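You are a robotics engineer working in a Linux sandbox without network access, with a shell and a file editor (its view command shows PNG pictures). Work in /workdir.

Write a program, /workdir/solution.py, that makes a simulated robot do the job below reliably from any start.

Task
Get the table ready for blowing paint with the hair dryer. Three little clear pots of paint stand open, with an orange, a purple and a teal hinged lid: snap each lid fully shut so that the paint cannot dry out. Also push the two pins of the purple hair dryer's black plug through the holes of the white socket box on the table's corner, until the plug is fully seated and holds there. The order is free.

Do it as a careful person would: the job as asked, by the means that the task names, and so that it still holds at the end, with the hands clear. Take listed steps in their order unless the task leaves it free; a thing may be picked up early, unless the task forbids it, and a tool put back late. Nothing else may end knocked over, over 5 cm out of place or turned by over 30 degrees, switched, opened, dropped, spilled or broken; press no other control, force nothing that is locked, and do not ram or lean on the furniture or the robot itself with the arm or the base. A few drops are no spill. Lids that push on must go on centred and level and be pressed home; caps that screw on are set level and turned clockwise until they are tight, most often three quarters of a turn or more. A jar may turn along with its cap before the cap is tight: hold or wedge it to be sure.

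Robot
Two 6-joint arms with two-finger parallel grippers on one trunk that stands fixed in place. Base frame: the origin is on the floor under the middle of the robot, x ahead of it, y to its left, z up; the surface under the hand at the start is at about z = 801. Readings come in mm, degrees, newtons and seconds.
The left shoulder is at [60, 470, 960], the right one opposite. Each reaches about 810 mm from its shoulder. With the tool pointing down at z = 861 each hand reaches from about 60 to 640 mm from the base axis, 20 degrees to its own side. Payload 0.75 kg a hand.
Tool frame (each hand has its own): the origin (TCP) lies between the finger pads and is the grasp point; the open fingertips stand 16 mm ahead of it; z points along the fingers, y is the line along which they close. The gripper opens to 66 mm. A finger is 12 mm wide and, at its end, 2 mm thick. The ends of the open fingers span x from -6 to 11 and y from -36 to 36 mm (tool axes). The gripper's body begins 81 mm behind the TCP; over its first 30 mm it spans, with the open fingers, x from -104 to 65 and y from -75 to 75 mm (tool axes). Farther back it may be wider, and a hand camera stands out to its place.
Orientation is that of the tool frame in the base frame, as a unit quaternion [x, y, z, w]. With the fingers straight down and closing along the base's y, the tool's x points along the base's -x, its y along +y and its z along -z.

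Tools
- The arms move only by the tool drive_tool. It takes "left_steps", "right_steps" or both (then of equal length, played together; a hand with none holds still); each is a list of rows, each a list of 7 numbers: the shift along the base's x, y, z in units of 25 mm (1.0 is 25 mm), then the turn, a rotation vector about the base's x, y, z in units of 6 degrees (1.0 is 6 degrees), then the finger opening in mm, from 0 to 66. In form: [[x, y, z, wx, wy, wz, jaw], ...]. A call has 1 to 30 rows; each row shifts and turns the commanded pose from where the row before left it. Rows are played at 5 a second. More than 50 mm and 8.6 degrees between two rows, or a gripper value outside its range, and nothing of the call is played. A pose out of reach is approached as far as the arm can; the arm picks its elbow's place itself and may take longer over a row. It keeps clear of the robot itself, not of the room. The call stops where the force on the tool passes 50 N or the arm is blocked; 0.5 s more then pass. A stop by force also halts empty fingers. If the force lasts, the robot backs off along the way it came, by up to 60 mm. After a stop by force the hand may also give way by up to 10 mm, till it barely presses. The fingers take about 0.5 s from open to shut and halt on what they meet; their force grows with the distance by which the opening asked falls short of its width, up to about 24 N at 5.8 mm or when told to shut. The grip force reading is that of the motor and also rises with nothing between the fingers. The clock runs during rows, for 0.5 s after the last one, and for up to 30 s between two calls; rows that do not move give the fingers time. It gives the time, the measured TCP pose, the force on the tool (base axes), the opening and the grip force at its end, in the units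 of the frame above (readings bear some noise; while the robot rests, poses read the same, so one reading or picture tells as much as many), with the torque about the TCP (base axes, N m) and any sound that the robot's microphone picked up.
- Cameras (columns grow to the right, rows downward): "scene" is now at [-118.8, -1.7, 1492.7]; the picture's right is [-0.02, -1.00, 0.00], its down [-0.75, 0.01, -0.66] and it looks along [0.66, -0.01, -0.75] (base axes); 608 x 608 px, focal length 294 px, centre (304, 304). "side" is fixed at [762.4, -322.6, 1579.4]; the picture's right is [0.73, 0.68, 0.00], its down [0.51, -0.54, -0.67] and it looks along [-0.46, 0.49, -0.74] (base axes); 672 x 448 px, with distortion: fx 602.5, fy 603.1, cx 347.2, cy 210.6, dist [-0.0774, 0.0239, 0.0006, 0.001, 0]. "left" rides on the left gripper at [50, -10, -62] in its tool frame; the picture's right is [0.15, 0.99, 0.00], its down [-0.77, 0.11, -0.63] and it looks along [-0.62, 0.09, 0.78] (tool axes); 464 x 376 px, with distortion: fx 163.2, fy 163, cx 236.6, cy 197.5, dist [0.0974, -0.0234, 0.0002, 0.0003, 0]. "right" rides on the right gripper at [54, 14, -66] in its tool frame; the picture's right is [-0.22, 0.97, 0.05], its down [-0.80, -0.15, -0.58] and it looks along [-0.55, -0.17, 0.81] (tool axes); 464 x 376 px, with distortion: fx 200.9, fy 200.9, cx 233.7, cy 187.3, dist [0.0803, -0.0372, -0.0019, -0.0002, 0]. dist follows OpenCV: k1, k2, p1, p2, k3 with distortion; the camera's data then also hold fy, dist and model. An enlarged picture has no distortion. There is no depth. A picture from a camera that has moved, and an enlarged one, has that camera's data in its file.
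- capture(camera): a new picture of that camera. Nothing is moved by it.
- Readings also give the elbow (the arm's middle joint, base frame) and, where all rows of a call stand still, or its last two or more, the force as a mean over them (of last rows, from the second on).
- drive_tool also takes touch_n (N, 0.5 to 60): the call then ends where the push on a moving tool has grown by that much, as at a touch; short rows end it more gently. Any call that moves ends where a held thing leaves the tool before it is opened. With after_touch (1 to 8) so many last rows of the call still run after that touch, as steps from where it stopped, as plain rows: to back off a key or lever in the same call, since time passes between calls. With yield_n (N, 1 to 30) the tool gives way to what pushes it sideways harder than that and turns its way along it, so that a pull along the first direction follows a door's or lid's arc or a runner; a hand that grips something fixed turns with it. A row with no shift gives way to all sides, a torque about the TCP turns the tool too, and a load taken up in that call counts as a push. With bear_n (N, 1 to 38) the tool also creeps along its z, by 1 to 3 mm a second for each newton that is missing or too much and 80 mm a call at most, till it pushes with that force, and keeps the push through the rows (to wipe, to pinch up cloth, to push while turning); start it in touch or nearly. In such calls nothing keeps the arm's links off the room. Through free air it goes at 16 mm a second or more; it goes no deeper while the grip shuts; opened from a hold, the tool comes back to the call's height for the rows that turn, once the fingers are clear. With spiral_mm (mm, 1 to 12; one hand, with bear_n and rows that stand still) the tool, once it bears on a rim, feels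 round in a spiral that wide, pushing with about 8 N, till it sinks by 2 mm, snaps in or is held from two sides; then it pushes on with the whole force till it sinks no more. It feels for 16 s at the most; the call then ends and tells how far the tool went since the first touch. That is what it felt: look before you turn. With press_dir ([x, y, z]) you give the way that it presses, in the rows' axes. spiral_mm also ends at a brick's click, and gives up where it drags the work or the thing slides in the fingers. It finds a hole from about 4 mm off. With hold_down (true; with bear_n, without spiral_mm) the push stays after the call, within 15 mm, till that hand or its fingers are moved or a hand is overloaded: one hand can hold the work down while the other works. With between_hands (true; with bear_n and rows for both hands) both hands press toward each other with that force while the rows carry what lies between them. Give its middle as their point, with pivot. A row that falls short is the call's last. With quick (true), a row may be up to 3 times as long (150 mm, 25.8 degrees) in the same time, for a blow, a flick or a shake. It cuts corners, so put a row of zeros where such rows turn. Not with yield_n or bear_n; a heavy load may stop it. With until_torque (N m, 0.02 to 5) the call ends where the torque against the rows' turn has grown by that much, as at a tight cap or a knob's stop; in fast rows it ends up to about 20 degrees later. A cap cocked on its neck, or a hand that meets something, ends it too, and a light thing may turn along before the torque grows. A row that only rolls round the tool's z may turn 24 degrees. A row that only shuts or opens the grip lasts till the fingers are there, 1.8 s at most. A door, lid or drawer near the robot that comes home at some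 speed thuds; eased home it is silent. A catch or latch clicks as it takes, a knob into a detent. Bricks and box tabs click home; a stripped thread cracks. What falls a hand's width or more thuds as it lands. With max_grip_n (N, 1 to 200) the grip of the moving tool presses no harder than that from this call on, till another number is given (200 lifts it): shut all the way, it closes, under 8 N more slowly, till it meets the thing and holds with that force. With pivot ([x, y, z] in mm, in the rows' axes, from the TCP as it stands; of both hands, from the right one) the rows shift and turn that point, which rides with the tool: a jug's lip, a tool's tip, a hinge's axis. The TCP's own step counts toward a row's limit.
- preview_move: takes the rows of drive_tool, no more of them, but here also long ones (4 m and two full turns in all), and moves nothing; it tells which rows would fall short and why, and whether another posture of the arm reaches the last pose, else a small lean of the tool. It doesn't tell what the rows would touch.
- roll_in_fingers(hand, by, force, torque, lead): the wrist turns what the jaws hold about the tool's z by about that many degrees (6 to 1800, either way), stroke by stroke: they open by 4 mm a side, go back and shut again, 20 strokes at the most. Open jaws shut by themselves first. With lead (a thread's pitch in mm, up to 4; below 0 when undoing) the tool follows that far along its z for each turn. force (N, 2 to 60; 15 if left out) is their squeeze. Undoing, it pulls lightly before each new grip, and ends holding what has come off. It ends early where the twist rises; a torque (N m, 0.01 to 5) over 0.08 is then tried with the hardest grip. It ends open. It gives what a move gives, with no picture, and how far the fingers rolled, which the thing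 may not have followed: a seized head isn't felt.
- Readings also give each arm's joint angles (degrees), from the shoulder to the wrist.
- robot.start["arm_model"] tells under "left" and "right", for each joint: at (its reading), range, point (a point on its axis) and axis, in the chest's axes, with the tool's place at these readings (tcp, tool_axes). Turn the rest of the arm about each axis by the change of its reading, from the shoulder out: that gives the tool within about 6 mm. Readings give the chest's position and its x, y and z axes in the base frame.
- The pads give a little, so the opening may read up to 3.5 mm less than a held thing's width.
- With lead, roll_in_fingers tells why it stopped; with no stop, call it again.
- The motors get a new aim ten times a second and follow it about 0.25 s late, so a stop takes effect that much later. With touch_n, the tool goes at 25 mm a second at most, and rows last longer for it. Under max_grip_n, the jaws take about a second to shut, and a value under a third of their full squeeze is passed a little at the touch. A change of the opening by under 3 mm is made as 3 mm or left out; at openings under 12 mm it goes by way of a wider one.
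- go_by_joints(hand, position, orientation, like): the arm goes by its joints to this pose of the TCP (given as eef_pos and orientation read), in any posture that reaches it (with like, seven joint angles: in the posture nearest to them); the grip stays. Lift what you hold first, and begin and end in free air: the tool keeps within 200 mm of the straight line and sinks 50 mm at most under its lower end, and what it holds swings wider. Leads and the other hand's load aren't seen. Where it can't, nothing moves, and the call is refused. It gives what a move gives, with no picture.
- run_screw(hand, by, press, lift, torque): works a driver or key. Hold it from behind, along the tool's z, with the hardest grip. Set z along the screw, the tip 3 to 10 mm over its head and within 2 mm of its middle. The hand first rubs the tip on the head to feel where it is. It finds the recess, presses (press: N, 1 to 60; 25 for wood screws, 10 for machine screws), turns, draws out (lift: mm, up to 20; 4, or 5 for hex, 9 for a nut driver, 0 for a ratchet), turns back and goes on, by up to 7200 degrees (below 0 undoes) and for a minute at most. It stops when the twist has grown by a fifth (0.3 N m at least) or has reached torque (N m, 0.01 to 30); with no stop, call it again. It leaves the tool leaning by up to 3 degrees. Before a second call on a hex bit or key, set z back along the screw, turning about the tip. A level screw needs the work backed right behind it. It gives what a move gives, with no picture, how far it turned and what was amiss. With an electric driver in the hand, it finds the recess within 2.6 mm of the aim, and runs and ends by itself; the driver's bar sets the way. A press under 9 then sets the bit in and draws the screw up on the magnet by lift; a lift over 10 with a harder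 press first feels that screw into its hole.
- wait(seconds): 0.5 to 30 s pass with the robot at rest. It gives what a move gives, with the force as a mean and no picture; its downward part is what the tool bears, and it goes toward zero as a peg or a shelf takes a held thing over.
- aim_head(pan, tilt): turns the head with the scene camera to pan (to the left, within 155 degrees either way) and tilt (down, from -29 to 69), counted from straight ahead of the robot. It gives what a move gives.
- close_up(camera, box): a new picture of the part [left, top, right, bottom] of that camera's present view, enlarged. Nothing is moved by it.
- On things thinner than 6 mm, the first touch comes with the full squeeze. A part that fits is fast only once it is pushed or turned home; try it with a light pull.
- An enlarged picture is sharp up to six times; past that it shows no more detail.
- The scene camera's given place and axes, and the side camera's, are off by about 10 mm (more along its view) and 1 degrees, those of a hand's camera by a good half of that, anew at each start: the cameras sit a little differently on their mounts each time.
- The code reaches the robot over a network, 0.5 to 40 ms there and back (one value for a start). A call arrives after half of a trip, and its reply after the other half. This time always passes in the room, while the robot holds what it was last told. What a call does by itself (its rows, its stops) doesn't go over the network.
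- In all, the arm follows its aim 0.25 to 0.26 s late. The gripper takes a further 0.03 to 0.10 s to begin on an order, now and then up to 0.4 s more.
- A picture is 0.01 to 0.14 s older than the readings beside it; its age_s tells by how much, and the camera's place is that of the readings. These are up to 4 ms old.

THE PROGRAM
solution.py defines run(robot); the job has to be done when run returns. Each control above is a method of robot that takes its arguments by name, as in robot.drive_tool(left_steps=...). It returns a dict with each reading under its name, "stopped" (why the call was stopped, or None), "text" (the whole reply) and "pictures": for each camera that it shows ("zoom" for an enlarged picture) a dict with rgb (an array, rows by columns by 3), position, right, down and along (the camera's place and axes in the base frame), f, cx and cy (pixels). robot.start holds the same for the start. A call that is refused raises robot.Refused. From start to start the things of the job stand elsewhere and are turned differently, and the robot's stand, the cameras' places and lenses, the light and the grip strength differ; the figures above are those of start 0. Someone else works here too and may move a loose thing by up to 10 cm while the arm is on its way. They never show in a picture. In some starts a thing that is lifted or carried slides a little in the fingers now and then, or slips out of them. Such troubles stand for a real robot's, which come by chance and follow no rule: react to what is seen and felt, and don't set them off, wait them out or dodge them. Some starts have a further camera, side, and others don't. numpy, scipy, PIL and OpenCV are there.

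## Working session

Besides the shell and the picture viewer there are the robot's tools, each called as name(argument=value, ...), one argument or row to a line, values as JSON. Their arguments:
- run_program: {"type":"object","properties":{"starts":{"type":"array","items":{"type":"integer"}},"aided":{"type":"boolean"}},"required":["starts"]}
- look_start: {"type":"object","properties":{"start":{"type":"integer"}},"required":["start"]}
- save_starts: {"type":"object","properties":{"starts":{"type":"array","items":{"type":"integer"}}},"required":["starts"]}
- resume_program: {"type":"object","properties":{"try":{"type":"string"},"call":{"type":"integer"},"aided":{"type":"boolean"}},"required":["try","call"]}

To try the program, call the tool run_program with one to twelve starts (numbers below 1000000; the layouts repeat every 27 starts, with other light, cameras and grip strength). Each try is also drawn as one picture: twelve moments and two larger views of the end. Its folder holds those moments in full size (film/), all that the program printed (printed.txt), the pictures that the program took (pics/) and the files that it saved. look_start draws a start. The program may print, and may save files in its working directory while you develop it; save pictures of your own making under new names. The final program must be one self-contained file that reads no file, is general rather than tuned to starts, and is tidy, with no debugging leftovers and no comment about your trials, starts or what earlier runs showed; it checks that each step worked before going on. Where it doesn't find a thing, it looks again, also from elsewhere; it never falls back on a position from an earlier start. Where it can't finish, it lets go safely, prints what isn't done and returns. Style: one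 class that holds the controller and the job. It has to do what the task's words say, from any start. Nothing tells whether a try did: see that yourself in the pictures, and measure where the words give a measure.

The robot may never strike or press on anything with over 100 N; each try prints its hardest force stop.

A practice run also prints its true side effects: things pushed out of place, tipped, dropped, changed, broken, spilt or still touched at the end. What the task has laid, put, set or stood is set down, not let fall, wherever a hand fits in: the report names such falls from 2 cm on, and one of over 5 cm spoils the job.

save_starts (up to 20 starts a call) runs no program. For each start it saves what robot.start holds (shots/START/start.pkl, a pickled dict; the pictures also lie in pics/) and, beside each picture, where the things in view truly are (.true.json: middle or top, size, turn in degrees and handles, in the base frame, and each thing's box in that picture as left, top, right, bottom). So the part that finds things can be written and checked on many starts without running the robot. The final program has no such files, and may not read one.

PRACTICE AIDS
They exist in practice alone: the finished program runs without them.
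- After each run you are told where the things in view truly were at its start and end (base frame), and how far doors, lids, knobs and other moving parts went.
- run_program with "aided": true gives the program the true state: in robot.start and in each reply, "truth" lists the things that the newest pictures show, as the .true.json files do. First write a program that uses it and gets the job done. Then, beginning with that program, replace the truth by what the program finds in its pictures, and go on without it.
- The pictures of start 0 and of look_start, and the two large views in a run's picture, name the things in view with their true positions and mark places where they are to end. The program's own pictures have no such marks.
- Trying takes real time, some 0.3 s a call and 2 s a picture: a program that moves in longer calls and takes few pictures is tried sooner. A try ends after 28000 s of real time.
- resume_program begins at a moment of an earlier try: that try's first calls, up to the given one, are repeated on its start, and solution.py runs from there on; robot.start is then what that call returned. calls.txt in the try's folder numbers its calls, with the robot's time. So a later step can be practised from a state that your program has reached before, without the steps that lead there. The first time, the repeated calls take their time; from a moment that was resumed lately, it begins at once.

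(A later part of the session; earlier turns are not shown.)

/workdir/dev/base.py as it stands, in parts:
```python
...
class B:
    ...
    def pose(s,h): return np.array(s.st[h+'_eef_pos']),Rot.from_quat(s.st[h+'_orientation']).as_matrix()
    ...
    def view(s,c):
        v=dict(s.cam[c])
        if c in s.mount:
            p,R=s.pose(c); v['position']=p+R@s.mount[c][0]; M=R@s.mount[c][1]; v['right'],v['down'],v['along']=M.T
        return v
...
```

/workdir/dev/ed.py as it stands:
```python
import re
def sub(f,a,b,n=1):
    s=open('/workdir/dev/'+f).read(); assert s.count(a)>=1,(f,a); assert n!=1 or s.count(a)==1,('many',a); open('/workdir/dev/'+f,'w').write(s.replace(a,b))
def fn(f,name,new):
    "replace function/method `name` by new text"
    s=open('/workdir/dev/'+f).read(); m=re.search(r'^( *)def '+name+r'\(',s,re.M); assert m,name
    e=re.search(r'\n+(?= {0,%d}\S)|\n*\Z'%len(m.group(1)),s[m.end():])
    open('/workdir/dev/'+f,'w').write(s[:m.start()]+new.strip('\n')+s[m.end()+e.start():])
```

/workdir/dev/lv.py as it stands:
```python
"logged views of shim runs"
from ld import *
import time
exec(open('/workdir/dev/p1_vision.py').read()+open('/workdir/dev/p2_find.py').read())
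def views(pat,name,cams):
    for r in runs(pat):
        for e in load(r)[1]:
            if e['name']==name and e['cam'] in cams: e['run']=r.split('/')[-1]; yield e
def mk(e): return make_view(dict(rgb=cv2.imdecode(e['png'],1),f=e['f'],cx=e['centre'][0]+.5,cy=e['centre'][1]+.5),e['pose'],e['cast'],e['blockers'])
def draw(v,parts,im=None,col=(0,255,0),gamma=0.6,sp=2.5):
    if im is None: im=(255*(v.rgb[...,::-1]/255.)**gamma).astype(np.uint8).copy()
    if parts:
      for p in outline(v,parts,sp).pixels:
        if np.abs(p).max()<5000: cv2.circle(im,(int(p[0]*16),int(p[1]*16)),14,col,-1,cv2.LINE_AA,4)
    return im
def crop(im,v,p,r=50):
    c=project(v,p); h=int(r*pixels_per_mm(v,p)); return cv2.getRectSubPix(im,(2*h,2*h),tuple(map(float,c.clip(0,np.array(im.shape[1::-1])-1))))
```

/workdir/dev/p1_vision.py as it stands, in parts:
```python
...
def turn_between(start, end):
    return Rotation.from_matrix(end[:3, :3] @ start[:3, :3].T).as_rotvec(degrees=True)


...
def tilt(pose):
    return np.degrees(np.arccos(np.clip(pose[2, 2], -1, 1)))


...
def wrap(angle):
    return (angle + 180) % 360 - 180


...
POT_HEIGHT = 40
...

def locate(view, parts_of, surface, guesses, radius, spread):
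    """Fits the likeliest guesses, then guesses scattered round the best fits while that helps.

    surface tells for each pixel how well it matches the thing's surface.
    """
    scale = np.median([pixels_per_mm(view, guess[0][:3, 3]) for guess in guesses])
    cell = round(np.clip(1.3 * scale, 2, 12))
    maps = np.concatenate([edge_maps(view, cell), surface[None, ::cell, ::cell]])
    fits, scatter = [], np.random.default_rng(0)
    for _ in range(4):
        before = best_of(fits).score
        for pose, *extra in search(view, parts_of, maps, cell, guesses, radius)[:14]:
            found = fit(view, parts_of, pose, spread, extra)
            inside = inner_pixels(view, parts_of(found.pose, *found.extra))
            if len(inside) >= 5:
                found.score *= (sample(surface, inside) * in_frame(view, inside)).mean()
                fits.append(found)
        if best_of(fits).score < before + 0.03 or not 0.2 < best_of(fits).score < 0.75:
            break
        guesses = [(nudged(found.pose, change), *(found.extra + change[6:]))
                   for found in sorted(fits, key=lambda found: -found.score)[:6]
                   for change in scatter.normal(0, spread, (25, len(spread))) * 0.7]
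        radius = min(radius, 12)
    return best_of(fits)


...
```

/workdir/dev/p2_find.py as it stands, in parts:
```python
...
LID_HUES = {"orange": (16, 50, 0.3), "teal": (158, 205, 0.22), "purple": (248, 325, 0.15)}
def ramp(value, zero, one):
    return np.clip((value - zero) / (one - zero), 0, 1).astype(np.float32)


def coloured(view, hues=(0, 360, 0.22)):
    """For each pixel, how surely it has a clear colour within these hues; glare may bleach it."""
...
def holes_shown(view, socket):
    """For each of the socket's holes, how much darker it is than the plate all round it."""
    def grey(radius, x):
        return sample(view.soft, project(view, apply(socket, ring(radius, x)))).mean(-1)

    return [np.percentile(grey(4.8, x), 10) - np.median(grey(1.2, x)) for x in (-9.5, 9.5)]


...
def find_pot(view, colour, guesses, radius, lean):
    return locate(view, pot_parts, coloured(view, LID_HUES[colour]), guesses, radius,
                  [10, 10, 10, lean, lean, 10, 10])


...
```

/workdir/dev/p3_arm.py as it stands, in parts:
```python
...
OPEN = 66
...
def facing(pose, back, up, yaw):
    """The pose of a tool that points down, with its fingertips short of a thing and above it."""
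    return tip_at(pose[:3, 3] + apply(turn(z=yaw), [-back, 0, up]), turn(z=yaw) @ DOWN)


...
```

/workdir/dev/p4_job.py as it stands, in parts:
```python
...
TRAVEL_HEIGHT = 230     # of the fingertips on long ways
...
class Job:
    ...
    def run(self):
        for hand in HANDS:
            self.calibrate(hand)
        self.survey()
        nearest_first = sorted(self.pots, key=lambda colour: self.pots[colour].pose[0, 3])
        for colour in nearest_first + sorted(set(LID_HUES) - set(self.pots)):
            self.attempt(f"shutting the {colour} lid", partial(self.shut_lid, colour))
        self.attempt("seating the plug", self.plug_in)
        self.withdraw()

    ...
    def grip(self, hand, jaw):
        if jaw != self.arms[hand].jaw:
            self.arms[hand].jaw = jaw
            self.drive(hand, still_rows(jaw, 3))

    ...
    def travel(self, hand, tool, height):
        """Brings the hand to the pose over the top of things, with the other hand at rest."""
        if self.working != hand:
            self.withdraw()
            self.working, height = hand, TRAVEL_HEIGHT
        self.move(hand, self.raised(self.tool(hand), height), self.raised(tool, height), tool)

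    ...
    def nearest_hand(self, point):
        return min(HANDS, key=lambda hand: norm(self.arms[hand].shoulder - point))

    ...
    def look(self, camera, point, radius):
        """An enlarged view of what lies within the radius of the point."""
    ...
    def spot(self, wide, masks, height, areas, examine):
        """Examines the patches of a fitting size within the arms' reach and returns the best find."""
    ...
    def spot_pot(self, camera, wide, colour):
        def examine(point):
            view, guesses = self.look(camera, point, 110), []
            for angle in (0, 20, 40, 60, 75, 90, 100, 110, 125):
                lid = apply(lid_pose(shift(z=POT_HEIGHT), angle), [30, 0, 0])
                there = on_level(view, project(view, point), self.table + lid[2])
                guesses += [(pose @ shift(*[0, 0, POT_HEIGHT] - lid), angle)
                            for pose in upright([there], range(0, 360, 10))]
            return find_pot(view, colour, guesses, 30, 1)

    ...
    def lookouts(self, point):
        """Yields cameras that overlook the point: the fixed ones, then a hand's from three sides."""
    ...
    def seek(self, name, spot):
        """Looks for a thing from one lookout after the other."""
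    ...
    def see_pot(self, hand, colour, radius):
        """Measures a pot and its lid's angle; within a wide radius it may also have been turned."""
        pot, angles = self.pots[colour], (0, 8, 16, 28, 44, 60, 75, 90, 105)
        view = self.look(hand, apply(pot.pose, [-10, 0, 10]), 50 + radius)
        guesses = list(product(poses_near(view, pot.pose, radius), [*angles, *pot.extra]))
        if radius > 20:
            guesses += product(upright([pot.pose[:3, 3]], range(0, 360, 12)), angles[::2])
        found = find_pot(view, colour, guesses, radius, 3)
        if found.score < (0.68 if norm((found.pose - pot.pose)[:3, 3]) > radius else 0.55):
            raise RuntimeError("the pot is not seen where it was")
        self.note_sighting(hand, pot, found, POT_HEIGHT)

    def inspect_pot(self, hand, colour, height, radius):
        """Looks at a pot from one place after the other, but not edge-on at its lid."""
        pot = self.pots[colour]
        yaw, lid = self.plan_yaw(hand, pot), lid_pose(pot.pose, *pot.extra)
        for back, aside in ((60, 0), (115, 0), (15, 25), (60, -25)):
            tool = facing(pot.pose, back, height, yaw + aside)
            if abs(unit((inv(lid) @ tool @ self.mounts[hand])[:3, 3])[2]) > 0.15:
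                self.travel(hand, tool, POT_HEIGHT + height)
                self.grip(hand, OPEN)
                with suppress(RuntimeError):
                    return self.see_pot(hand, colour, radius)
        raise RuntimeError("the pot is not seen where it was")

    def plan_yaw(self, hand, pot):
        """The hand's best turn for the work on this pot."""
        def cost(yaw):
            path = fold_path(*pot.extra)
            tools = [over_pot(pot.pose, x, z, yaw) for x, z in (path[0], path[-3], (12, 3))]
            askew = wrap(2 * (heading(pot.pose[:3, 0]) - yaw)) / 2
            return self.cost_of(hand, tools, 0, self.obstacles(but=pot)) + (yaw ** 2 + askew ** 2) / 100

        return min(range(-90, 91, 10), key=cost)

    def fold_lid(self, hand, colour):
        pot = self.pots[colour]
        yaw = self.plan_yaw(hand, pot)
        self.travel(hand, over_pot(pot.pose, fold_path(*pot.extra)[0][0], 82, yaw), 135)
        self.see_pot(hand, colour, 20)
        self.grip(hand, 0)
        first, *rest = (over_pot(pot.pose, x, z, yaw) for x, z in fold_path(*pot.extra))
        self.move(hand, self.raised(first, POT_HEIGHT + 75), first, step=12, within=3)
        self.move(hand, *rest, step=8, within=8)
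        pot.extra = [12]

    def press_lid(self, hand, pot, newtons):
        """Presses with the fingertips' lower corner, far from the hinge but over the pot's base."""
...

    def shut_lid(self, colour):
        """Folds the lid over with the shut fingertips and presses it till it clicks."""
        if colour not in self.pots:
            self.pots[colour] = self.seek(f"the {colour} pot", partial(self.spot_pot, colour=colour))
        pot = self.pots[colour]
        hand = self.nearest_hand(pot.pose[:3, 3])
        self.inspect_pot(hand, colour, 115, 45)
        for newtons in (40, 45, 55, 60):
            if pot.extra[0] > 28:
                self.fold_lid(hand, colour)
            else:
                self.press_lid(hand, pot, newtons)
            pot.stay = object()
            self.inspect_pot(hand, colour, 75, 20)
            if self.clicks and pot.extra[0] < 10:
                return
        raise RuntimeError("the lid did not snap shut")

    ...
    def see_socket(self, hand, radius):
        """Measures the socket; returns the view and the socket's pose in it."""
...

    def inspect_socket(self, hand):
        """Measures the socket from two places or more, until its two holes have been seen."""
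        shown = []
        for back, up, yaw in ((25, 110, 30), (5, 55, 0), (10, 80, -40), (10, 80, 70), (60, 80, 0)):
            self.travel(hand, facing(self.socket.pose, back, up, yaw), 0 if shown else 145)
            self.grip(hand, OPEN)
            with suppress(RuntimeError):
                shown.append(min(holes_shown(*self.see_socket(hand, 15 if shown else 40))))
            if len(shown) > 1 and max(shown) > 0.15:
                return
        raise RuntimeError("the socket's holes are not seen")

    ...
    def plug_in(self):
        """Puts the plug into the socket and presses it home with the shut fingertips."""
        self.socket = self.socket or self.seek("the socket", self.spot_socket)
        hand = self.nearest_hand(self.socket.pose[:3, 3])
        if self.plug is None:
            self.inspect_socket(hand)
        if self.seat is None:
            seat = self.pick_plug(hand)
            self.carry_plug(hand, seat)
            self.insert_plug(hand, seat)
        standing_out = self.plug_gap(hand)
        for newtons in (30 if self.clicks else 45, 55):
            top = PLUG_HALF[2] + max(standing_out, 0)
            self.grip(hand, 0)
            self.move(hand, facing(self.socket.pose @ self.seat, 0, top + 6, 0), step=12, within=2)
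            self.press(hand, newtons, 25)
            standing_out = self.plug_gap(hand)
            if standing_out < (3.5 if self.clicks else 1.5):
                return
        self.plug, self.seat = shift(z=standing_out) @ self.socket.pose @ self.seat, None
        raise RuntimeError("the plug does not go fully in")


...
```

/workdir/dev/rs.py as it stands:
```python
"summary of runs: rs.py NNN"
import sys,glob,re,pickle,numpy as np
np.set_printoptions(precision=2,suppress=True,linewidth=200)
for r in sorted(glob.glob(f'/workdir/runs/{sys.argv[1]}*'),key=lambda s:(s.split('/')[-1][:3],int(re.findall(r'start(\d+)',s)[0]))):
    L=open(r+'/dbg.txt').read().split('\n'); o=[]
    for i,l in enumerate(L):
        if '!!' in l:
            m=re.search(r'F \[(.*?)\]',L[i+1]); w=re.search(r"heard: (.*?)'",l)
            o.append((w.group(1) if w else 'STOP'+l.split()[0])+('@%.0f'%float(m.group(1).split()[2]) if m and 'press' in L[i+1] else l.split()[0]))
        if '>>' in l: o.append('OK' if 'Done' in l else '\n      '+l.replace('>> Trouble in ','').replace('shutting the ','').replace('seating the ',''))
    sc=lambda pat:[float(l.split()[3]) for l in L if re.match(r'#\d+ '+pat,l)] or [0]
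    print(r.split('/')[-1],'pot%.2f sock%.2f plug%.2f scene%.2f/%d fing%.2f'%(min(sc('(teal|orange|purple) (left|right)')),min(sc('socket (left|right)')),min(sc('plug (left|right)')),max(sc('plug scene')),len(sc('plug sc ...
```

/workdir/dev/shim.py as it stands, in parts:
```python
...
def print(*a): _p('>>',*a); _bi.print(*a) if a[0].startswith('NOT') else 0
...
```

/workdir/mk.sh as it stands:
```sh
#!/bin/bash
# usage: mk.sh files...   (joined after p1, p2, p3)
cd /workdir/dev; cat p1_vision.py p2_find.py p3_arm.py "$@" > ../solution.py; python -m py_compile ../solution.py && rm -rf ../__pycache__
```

```bash
cd /workdir && python dev/rs.py 019; grep -h "gap" runs/019*/dbg.txt | awk '{printf "%s ", $3}'
```

```text
019_start14 pot0.34 sock0.66 plug0.70 scene0.82/1 fing0.71 ins [6.1, 13.4, 17.0, 17.7, 18.0] click@19 OK click@22 OK 
      #83 teal lid: the pot is not seen where it was. 
      #107 teal lid: the pot is not seen where it was. 
      #133 teal lid: the pot is not seen where it was. 
      #155 teal lid: the pot is not seen where it was. 
      #185 teal lid: the pot is not seen where it was. 
      #222 teal lid: the pot is not seen where it was. 
      #246 teal lid: the pot is not seen where it was. 
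      #260 >> NOT DONE: teal lid. snap#298 OK
019_start16 pot0.14 sock0.71 plug0.65 scene0.69/1 fing0.66 ins [6.7, 13.9, 16.8, 19.7, 19.4] click@34 OK STOP#79#79 click#80 OK 
      #88 orange lid: the pot is not seen where it was. click#121 OK snap#170 OK
019_start17 pot0.65 sock0.80 plug0.67 scene0.55/1 fing0.66 ins [9.9, 17.2, 19.1, 23.8, 24.0] click@24 OK click@14 OK click@15 OK snap#150 STOP#165#165 OK
019_start20 pot0.06 sock0.67 plug0.72 scene0.71/5 fing0.67 ins [8.1, 14.7, 17.1, 18.8, 18.7] click@8 OK STOP#48#48 
      #48 teal lid: the left arm was stopped. 
      #74 teal lid: the pot is not seen where it was. 
      #136 teal lid: the pot is not seen where it was. 
      #207 teal lid: the pot is not seen where it was. 
      #280 teal lid: the pot is not seen where it was. 
      #343 teal lid: the pot is not seen where it was. 
      #386 teal lid: the pot is not seen where it was. 
      #400 >> NOT DONE: teal lid. click@9 OK snap#472 OK
019_start21 pot0.69 sock0.64 plug0.72 scene0.79/1 fing0.69 ins [1.8, -12.4, 8.2, 15.4, 20.5, 22.8, 23.2] click@37 OK click@19 OK click@15 OK snap#163 OK
019_start22 pot0.33 sock0.58 plug0.67 scene0.61/1 fing0.67 ins [7.8, 15.9, 16.8, 19.7, 19.6] click@24 OK click@21 OK 
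      #82 teal lid: the pot is not seen where it was. 
      #112 teal lid: the pot is not seen where it was. 
      #143 teal lid: the pot is not seen where it was. 
      #172 teal lid: the pot is not seen where it was. 
      #199 teal lid: the pot is not seen where it was. 
      #228 teal lid: the pot is not seen where it was. 
      #257 teal lid: the pot is not seen where it was. 
      #272 >> NOT DONE: teal lid. snap#316 OK
019_start23 pot0.76 sock0.73 plug0.76 scene0.66/1 fing0.60 ins [9.1, 12.3, 13.4, 17.8, 18.0] click@28 OK click@27 OK click@16 OK snap#143 OK
019_start24 pot0.74 sock0.65 plug0.76 scene0.66/1 fing0.68 ins [8.4, 14.7, 17.5, 19.4, 19.1] click#39 OK click@37 OK click@27 OK snap#139 OK
-1.2 -1.1 -0.5 -1.3 -0.9 -0.4 -1.0 -1.5 -1.1 -1.2 -0.8 -1.6 0.6 0.0 -1.0 -1.1 
```

```bash
cd /workdir; for s in 14 16 20 22; do echo == $s; grep -E "(teal|orange|purple) scene" runs/019_start$s/dbg.txt | awk -F'[# ]' '$2<22' | cut -c1-120; done; awk -F'[# ]' '$2>=38 && $2<=50' runs/019_start20/dbg.txt | cut -c1-150; grep "orange left" runs/019_start16/dbg.txt | cut -c1-130 | head -5
```

```text
== 14
#10 orange scene 0.39 [497.2 -55.7 829.2] yaw 0.4 tilt 0.3 [130.5] ERR [  43.9 -154.2  -18.8] [-0.3  0.  10.1] 100.0 1.9
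#11 orange scene 0.37 [482.7 -55.  844.9] yaw 0.6 tilt 1.6 [132.2] ERR [  29.3 -153.5   -3.1] [-0.1  1.6 10.3] 100.0 1.9
#12 orange scene 0.80 [461.6  93.  856.3] yaw -11.0 tilt 0.9 [100.7] ERR [ 8.3 -5.4  8.3] [ 0.9 -0.1 -1.2] 100.0 1.7s
#13 teal scene 0.20 [536.1 173.3 837.4] yaw 17.1 tilt 0.6 [125.] ERR [ 82.4 -69.7 -10.6] [ 0.2  0.6 14.8] 89.9 1.0s
#14 teal scene 0.29 [ 389.  -225.2  833.4] yaw 113.5 tilt 1.8 [0.7] ERR [ -64.7 -468.3  -14.6] [  1.6   1.3 111.2] 89.9 
#15 teal scene 0.47 [774.2 376.4 842.2] yaw -172.6 tilt 0.6 [35.] ERR [320.5 133.3  -5.8] [   0.8   -0.3 -174.9] 89.9 1.
#16 purple scene 0.36 [515.6 -73.5 874.9] yaw 88.9 tilt 2.7 [70.4] ERR [ -10.1 -251.9   26.9] [ 3.  -0.1 92.3] 104.1 1.6
#17 purple scene 0.61 [536.4 171.6 853.7] yaw -4.5 tilt 0.5 [104.5] ERR [10.8 -6.8  5.7] [-0.1  0.4 -1. ] 104.1 1.7s
== 16
#9 orange scene 0.30 [516.   26.2 858.5] yaw -119.8 tilt 1.9 [38.3] ERR [   3.6 -104.8   13.5] [  -1.6    1.4 -102.3] 94
#10 orange scene 0.21 [653.7  -8.1 849.5] yaw -179.9 tilt 1.1 [45.5] ERR [ 141.2 -139.     4.5] [   0.     1.5 -162.4] 9
#11 orange scene 0.28 [431.8 187.4 874.8] yaw 4.2 tilt 3.2 [126.9] ERR [-80.7  56.4  29.8] [ 3.   1.4 21.7] 94.2 1.6s
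#12 orange scene 0.31 [ 561.6 -175.9  850.6] yaw 11.4 tilt 0.2 [121.6] ERR [  49.2 -306.9    5.6] [-0.2  0.  28.9] 94.2 
#13 orange scene 0.37 [669.4 -89.  854.2] yaw 50.9 tilt 4.7 [103.2] ERR [ 157.  -220.     9.2] [-4.9 -0.8 68.4] 94.2 2.0
#14 orange scene 0.36 [698.  108.5 867.9] yaw 95.0 tilt 0.2 [78.5] ERR [185.5 -22.5  22.9] [ -0.1   0.2 112.5] 94.2 1.4s
#15 orange scene 0.38 [732.  107.9 845.4] yaw 88.6 tilt 1.5 [74.5] ERR [219.6 -23.1   0.4] [  1.    1.4 106.1] 94.2 1.6s
#16 orange scene 0.24 [770.7 298.2 855.3] yaw 39.2 tilt 1.7 [132.9] ERR [258.2 167.2  10.3] [-0.7  1.6 56.7] 94.2 1.4s
#17 orange scene 0.32 [734.9 348.6 842.9] yaw -71.6 tilt 0.5 [53.8] ERR [222.5 217.6  -2.1] [ -0.4   0.4 -54.1] 94.2 1.3
#18 orange scene 0.53 [812.1 473.8 801.7] yaw 27.0 tilt 3.4 [112.4] ERR [299.6 342.8 -43.3] [ 2.6 -2.3 44.5] 94.2 2.0s
#19 teal scene 0.48 [506.4 232.9 829.8] yaw 14.6 tilt 1.1 [130.5] ERR [  3.7  -7.  -15.2] [ 1.1  0.5 63.2] 103.3 1.7s
#20 teal scene 0.14 [552.8 123.7 842. ] yaw -38.5 tilt 0.7 [121.6] ERR [  50.1 -116.3   -3. ] [-0.6 -0.3 10.1] 103.3 1.0
#21 teal scene 0.36 [602.  175.7 854.1] yaw -146.6 tilt 1.9 [42.6] ERR [ 99.3 -64.2   9.1] [ -2.    0.7 -97.9] 103.3 1.7
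== 20
#8 orange scene 0.08 [ 445.1 -103.1  827.6] yaw -31.6 tilt 0.2 [123.1] ERR [ -22.6 -234.7  -16.4] [ -0.1  -0.1 -35. ] 10
#9 orange scene 0.19 [488.3 100.4 822.4] yaw -26.6 tilt 0.3 [124.5] ERR [ 20.6 -31.2 -21.6] [  0.2   0.2 -30. ] 105.7 1.
#10 orange scene 0.78 [458.4 141.  853.1] yaw 3.6 tilt 0.7 [105.7] ERR [-9.3  9.4  9.1] [0.6 0.5 0.1] 105.7 1.6s
#11 teal scene 0.33 [ 383.  -203.7  837.7] yaw 133.9 tilt 1.1 [0.1] ERR [ -91.9 -426.3   -6.3] [  1.3   0.7 147.8] 93.4 
#12 teal scene 0.41 [493.3 244.1 814.5] yaw -97.3 tilt 4.1 [52.1] ERR [ 18.4  21.5 -29.5] [ -2.   -4.  -83.3] 93.4 2.1s
#13 teal scene 0.19 [381.2 327.1 832.7] yaw -157.9 tilt 0.3 [60.9] ERR [-93.7 104.5 -11.3] [   0.4    0.1 -144. ] 93.4 1
#14 teal scene 0.24 [506.2 440.8 829.3] yaw 57.7 tilt 2.1 [131.4] ERR [ 31.2 218.2 -14.7] [-1.6 -1.6 71.6] 93.4 1.6s
#15 teal scene 0.22 [489.6 444.  842.6] yaw 52.2 tilt 0.4 [137.3] ERR [ 14.7 221.4  -1.4] [ 0.4 -0.3 66.1] 93.4 1.3s
#16 teal scene 0.34 [662.  407.9 845.3] yaw 29.3 tilt 3.2 [142.2] ERR [187.1 185.3   1.3] [-0.2  3.3 43.2] 93.4 2.1s
#17 teal scene 0.15 [646.7 467.8 864.2] yaw -118.6 tilt 1.0 [40.9] ERR [171.8 245.2  20.2] [  -0.9    0.7 -104.7] 93.4 0
#18 purple scene 0.71 [574.7 255.5 844.6] yaw 22.8 tilt 2.2 [101.5] ERR [-2.5 11.3  0.6] [-0.5  2.2 -2. ] 100.0 1.3s
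== 22
#9 orange scene 0.78 [467.2 120.8 841.6] yaw -4.6 tilt 1.4 [109.5] ERR [-19.4  21.5   9.6] [0.8 1.2 1.1] 108.5 1.0s
#10 teal scene 0.25 [ 329.7 -215.1  841.7] yaw -6.4 tilt 0.7 [23.6] ERR [-102.4 -443.7    9.7] [ -0.7  -0.1 -47.8] 100.0
#11 teal scene 0.24 [ 265.8 -199.5  848.6] yaw 163.4 tilt 3.6 [110.4] ERR [-166.3 -428.1   16.6] [  1.1   4.3 122. ] 100
#12 teal scene 0.28 [526.5 212.4 851. ] yaw -44.6 tilt 3.2 [112.4] ERR [ 94.5 -16.3  19. ] [  3.3  -1.3 -85.9] 100.0 1.5
#13 teal scene 0.29 [573.3 204.2 834. ] yaw -129.4 tilt 0.9 [38.3] ERR [141.2 -24.4   2. ] [   1.2   -0.3 -170.8] 100.0 
#14 teal scene 0.26 [648.6 167.  828. ] yaw -85.2 tilt 1.1 [64.9] ERR [216.6 -61.7  -4. ] [  -1.2    0.6 -126.6] 100.0 1
#15 teal scene 0.12 [568.2 312.  854.4] yaw 27.8 tilt 0.6 [127.2] ERR [136.1  83.4  22.4] [ -0.1   0.6 -13.6] 100.0 1.0s
#16 teal scene 0.12 [546.7 353.  858.5] yaw 31.6 tilt 0.6 [126.3] ERR [114.7 124.3  26.5] [-0.5  0.3 -9.8] 100.0 1.1s
#17 teal scene 0.13 [558.4 359.9 846.6] yaw 19.3 tilt 0.5 [124.6] ERR [126.3 131.2  14.6] [  0.2   0.5 -22.1] 100.0 1.2s
#18 teal scene 0.18 [760.3 282.3 855.5] yaw 70.0 tilt 1.4 [0.3] ERR [328.3  53.7  23.5] [-1.  -1.  28.6] 100.0 1.3s
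#19 teal scene 0.17 [611.1 324.  823.6] yaw 125.6 tilt 1.0 [102.2] ERR [179.1  95.3  -8.4] [-0.7 -0.9 84.2] 100.0 1.2s
#20 teal scene 0.45 [681.3 426.1 879.8] yaw -115.2 tilt 1.2 [38.5] ERR [249.2 197.5  47.8] [   1.6   -0.4 -156.5] 100.0 
#21 teal scene 0.44 [818.9 405.9 848. ] yaw -39.0 tilt 1.2 [143.1] ERR [386.9 177.3  16. ] [  0.8   1.  -80.4] 100.0 1.6
#40 orange left 0.81 [466.6 129.8 848.1] yaw 2.0 tilt 2.4 [0.8] ERR [-1.  -0.8  4.1] [-0.4  2.3 -1.4] -0.0 0.4s
#40 >> Done: shutting the orange lid.
#42 teal left 0.56 [493.4 228.3 781.6] yaw 80.2 tilt 8.7 [-10.5] ERR [ 18.5   5.7 -62.4] [-5.4 -8.2 93.7] 93.4 2.0s
#48    !! drive_tool stopped in row 4 (left hand): the force on the tool passed its limit at 51 N (the readings are from after the stop); the commande
#48 >> Trouble in shutting the teal lid: the left arm was stopped.
#84 orange left 0.16 [835.4 440.9 844.5] yaw -62.4 tilt 0.6 [23.8] ERR [323.  309.9  -0.5] [  0.   -0.6 -44.9] 94.2 1.0s
#88 orange left 0.14 [827.2 517.1 854.8] yaw 142.2 tilt 0.7 [40.5] ERR [314.8 386.2   9.8] [  0.7   0.7 159.8] 94.2 1.1s
#102 orange left 0.76 [525.9 135.9 853.1] yaw -16.9 tilt 1.1 [93.5] ERR [13.4  5.   8.1] [-0.2 -1.1  0.7] 94.2 0.9s
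#104 orange left 0.76 [524.8 136.2 852.1] yaw -16.5 tilt 0.2 [94.6] ERR [12.4  5.2  7.1] [ 0.2 -0.1  1. ] 94.2 0.6s
#111 orange left 0.85 [523.9 136.  852.9] yaw -17.0 tilt 0.9 [16.2] ERR [11.4  5.1  7.9] [-0.1 -0.9  0.5] 16.0 0.5s
```

```bash
cd /workdir/dev && grep -n "def survey" -A32 p4_job.py; python - <<'E'
from lv import *
import collections
R=collections.defaultdict(list)
for pat in ('01[2-8]*',):
  for e in views(pat,'pot',('left','scene')):
    if e['T'] is None or not e['r']['score']: continue
    r=e['r']; d=(r['pose']-e['T'][0])[:3,3]; ok=norm(d)<45 and abs(r['extra'][0]-e['T'][1])<15 and abs(turn_between(e['T'][0],r['pose'])[2])<15
    R[e['cam'],ok].append([r['score'],r['pose'][2,3]-841,tilt(r['pose']),r['extra'][0]])
for k,v in R.items(): print(k,len(v),'\n',np.percentile(v,[0,2,10,50,90,98,100],axis=0).T.round(2))
E
```

```text
267:    def survey(self):
268-        """Finds the socket, the pots and the other things on the table in the head camera."""
269-        wide = self.look("scene", [480, 0, self.table], 430)
270-        patches = blobs(wide, np.maximum(coloured(wide), white(wide)) > 0.5, self.table + 40)
271-        self.clutter = KDTree(np.concatenate([patch.points[::7, :2] for patch in patches
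272-                                              if patch.area > 300]))
273-        if not hasattr(self.socket, "stay"):
274-            self.socket = self.spot_socket("scene", wide)
275-        found = {colour: self.spot_pot("scene", wide, colour) for colour in LID_HUES}
276-        self.pots = {colour: pot for colour, pot in found.items() if pot}
277-
278-    def spot(self, wide, masks, height, areas, examine):
279-        """Examines the patches of a fitting size within the arms' reach and returns the best find."""
280-        middle, tried, fits = np.array([450, 0, self.table]), [], []
281-        points = [patch.middle for mask in masks
282-                  for patch in blobs(wide, mask > 0.5, self.table + height)
283-                  if areas[0] < patch.area < areas[1]
284-                  and (abs(patch.middle - middle) < [320, 520, 200]).all()]
285-        for point in sorted(points, key=lambda point: norm(point - middle)):
286-            if all(norm(point - other) > 15 for other in tried):
287-                tried.append(point)
288-                fits.append(examine(point))
289-                if fits[-1].score > 0.58 or len(fits) == 12:
290-                    break
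291-        return best_of(fits) if best_of(fits).score > 0.4 else None
292-
293-    def spot_socket(self, camera, wide):
294-        def examine(point):
295-            view = self.look(camera, point, 100)
296-            return find_socket(view, upright([point], range(0, 90, 6)), 40, 1)
297-
298-        masks = [white(wide, dimmest) for dimmest in (0.95, 0.8, 0.6)]
299-        return self.spot(wide, masks, SOCKET_HEIGHT, (1500, 25000), examine)
('scene', np.True_) 261 
 [[  0.18   0.35   0.64   0.76   0.82   0.84   0.89]
 [-35.59 -16.11  -6.     8.79  22.5   29.82  33.09]
 [  0.04   0.3    0.58   1.39   2.73   3.17   4.16]
 [ -5.42  -2.84  -0.52   3.3  106.47 111.33 113.77]]
('left', np.True_) 364 
 [[  0.18   0.38   0.68   0.8    0.85   0.88   0.94]
 [-22.7  -12.91  -5.48   5.76  17.09  22.25  25.25]
 [  0.02   0.2    0.47   1.33   2.97   4.9    6.64]
 [ -0.44   0.59   1.17  16.97 107.12 111.02 116.55]]
('scene', np.False_) 248 
 [[  0.02   0.04   0.09   0.24   0.72   0.8    0.81]
 [-47.91 -30.04 -19.3   -1.07  20.3   45.68  53.95]
 [  0.04   0.16   0.42   1.14   2.32   3.23   5.64]
 [ -5.6   -2.38   1.78  92.07 126.32 130.77 132.89]]
('left', np.False_) 18 
 [[  0.13   0.17   0.28   0.51   0.61   0.76   0.79]
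 [-70.9  -65.21 -50.14 -13.19   3.85   6.96   7.39]
 [  1.02   1.07   1.22   2.24   4.2    5.82   6.27]
 [ -8.22  -7.88  -5.67  -0.03  20.22  22.07  22.75]]
```

```bash
cd /workdir/dev && python - <<'E'
from ed import *
sub('p1_vision.py','def locate(view, parts_of, surface, guesses, radius, spread):','def locate(view, parts_of, surface, guesses, radius, spread, credible=lambda found: True):')
sub('p1_vision.py','''            if len(inside) >= 5:
                found.score''','''            if len(inside) >= 5 and credible(found):
                found.score''')
fn('p2_find.py','coloured','''def coloured(view, hues=(0, 360, 0.22), bleached=False):
    """For each pixel, how surely it has a colour within these hues, which glare may have bleached."""
    hue, saturation, value = cv2.split(view.hsv)
    low, high, palest = hues
    half = (high - low) / 2
    glare = bleached * ramp(view.rgb.max(-1), 215, 250)
    return (ramp(abs(wrap(hue - low - half)) - 12 * glare, half + 8, half)
            * ramp(saturation / palest + 0.8 * glare, 0.55, 1) * ramp(saturation * value, 0.02, 0.045))
''')
fn('p2_find.py','find_pot','''def find_pot(view, colour, guesses, radius, table, distant=False):
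    """Fits a pot that stands upright at about the table's height."""
    def credible(found):
        return (abs(found.pose[2, 3] - POT_HEIGHT - table) < (42 if distant else 0.75 * radius)
                and tilt(found.pose) < 8 and -6 < found.extra[0] < 133)

    lean = 1 if distant else 3
    return locate(view, pot_parts, coloured(view, LID_HUES[colour], not distant), guesses, radius,
                  [10, 10, 10, lean, lean, 10, 10], credible)
''')
f='p4_job.py'
sub(f,'return find_pot(view, colour, guesses, 30, 1)','return find_pot(view, colour, guesses, 30, self.table, distant=True)')
sub(f,'found = find_pot(view, colour, guesses, radius, 3)','found = find_pot(view, colour, guesses, radius, self.table)')
sub(f,'''        if radius > 20:
            guesses += product(upright''','''        if radius > 30:
            guesses += product(upright''')
fn(f,'seek','''    def candidates(self, known, spot):
        """Yields the find that is known, if any, then what one lookout after the other shows."""
        if known:
            yield known
        for y in (200, -200):
            point = np.array([450, y, self.table])
            for camera in self.lookouts(point):
                found = spot(camera, self.look(camera, point, 280))
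                if found:
                    yield found
''')
sub(f,'''        for back, aside in ((60, 0), (115, 0), (15, 25), (60, -25)):
            tool = facing(pot.pose, back, height, yaw + aside)''','''        for back, aside in ((0.8, 0), (0.3, 20), (0.9, -25)):
            tool = facing(pot.pose, back * height, height, yaw + aside)''')
sub(f,'''    def plan_yaw(self''','''    def seek_pot(self, colour):
        """Looks down on one likely place after the other; returns the hand that has seen the pot."""
        for pot in self.candidates(self.pots.get(colour), partial(self.spot_pot, colour=colour)):
            self.pots[colour], hand = pot, self.nearest_hand(pot.pose[:3, 3])
            with suppress(RuntimeError):
                self.inspect_pot(hand, colour, TRAVEL_HEIGHT - POT_HEIGHT, 45)
                return hand
        raise RuntimeError("the pot was not found")

    def plan_yaw(self''')
sub(f,'''82, yaw), 135)
        self.see_pot(hand, colour, 20)''','''82, yaw), 170)
        self.see_pot(hand, colour, 30)''')
fn(f,'shut_lid','''    def shut_lid(self, colour):
        """Folds the lid over with the shut fingertips and presses it till it clicks."""
        hand = self.seek_pot(colour)
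        pot = self.pots[colour]
        if pot.extra[0] > 28:
            self.fold_lid(hand, colour)
        for newtons in (40, 50, 60, None):
            pot.stay = object()
            self.inspect_pot(hand, colour, 75, 24)
            if self.clicks and pot.extra[0] < 10:
                return
            if newtons is None or pot.extra[0] > 35:
                raise RuntimeError("the lid did not snap shut")
            self.press_lid(hand, pot, newtons)
''')
fn(f,'inspect_socket','''    def seek_socket(self):
        """Measures the socket from two places or more, until its two holes have been seen."""
        for self.socket in self.candidates(self.socket, self.spot_socket):
            hand, shown = self.nearest_hand(self.socket.pose[:3, 3]), []
            for back, up, yaw in ((35, 185, 30), (5, 55, 0), (10, 80, -40), (10, 80, 70), (60, 80, 0)):
                self.travel(hand, facing(self.socket.pose, back, up if shown else 185, yaw), 0)
                with suppress(RuntimeError):
                    shown.append(min(holes_shown(*self.see_socket(hand, 25 if shown else 45))))
                if len(shown) > 1 and max(shown) > 0.15:
                    return
        raise RuntimeError("the socket's holes are not seen")
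''')
sub(f,'''        self.socket = self.socket or self.seek("the socket", self.spot_socket)
        hand = self.nearest_hand(self.socket.pose[:3, 3])
        if self.plug is None:
            self.inspect_socket(hand)
''','''        if self.plug is None:
            self.seek_socket()
        hand = self.nearest_hand(self.socket.pose[:3, 3])
''')
sub(f,'''                self.travel(hand, facing(self.socket.pose, back, up if shown else 185, yaw), 0)
''','''                self.travel(hand, facing(self.socket.pose, back, up if shown else 185, yaw),
                            0 if shown else TRAVEL_HEIGHT)
                self.grip(hand, OPEN)
''')
E
grep -n "\-------" p4_job.py; cd ..; ./mk.sh p4_job.py shim.py && python -c "import solution"
```

```text
3:# ---------------------------------------------------------------- the job
77:    # ------------------------------------------------------------ moving
210:    # ------------------------------------------------------------ seeing
338:    # ------------------------------------------------------------ the lids
420:    # ------------------------------------------------------------ the plug
```

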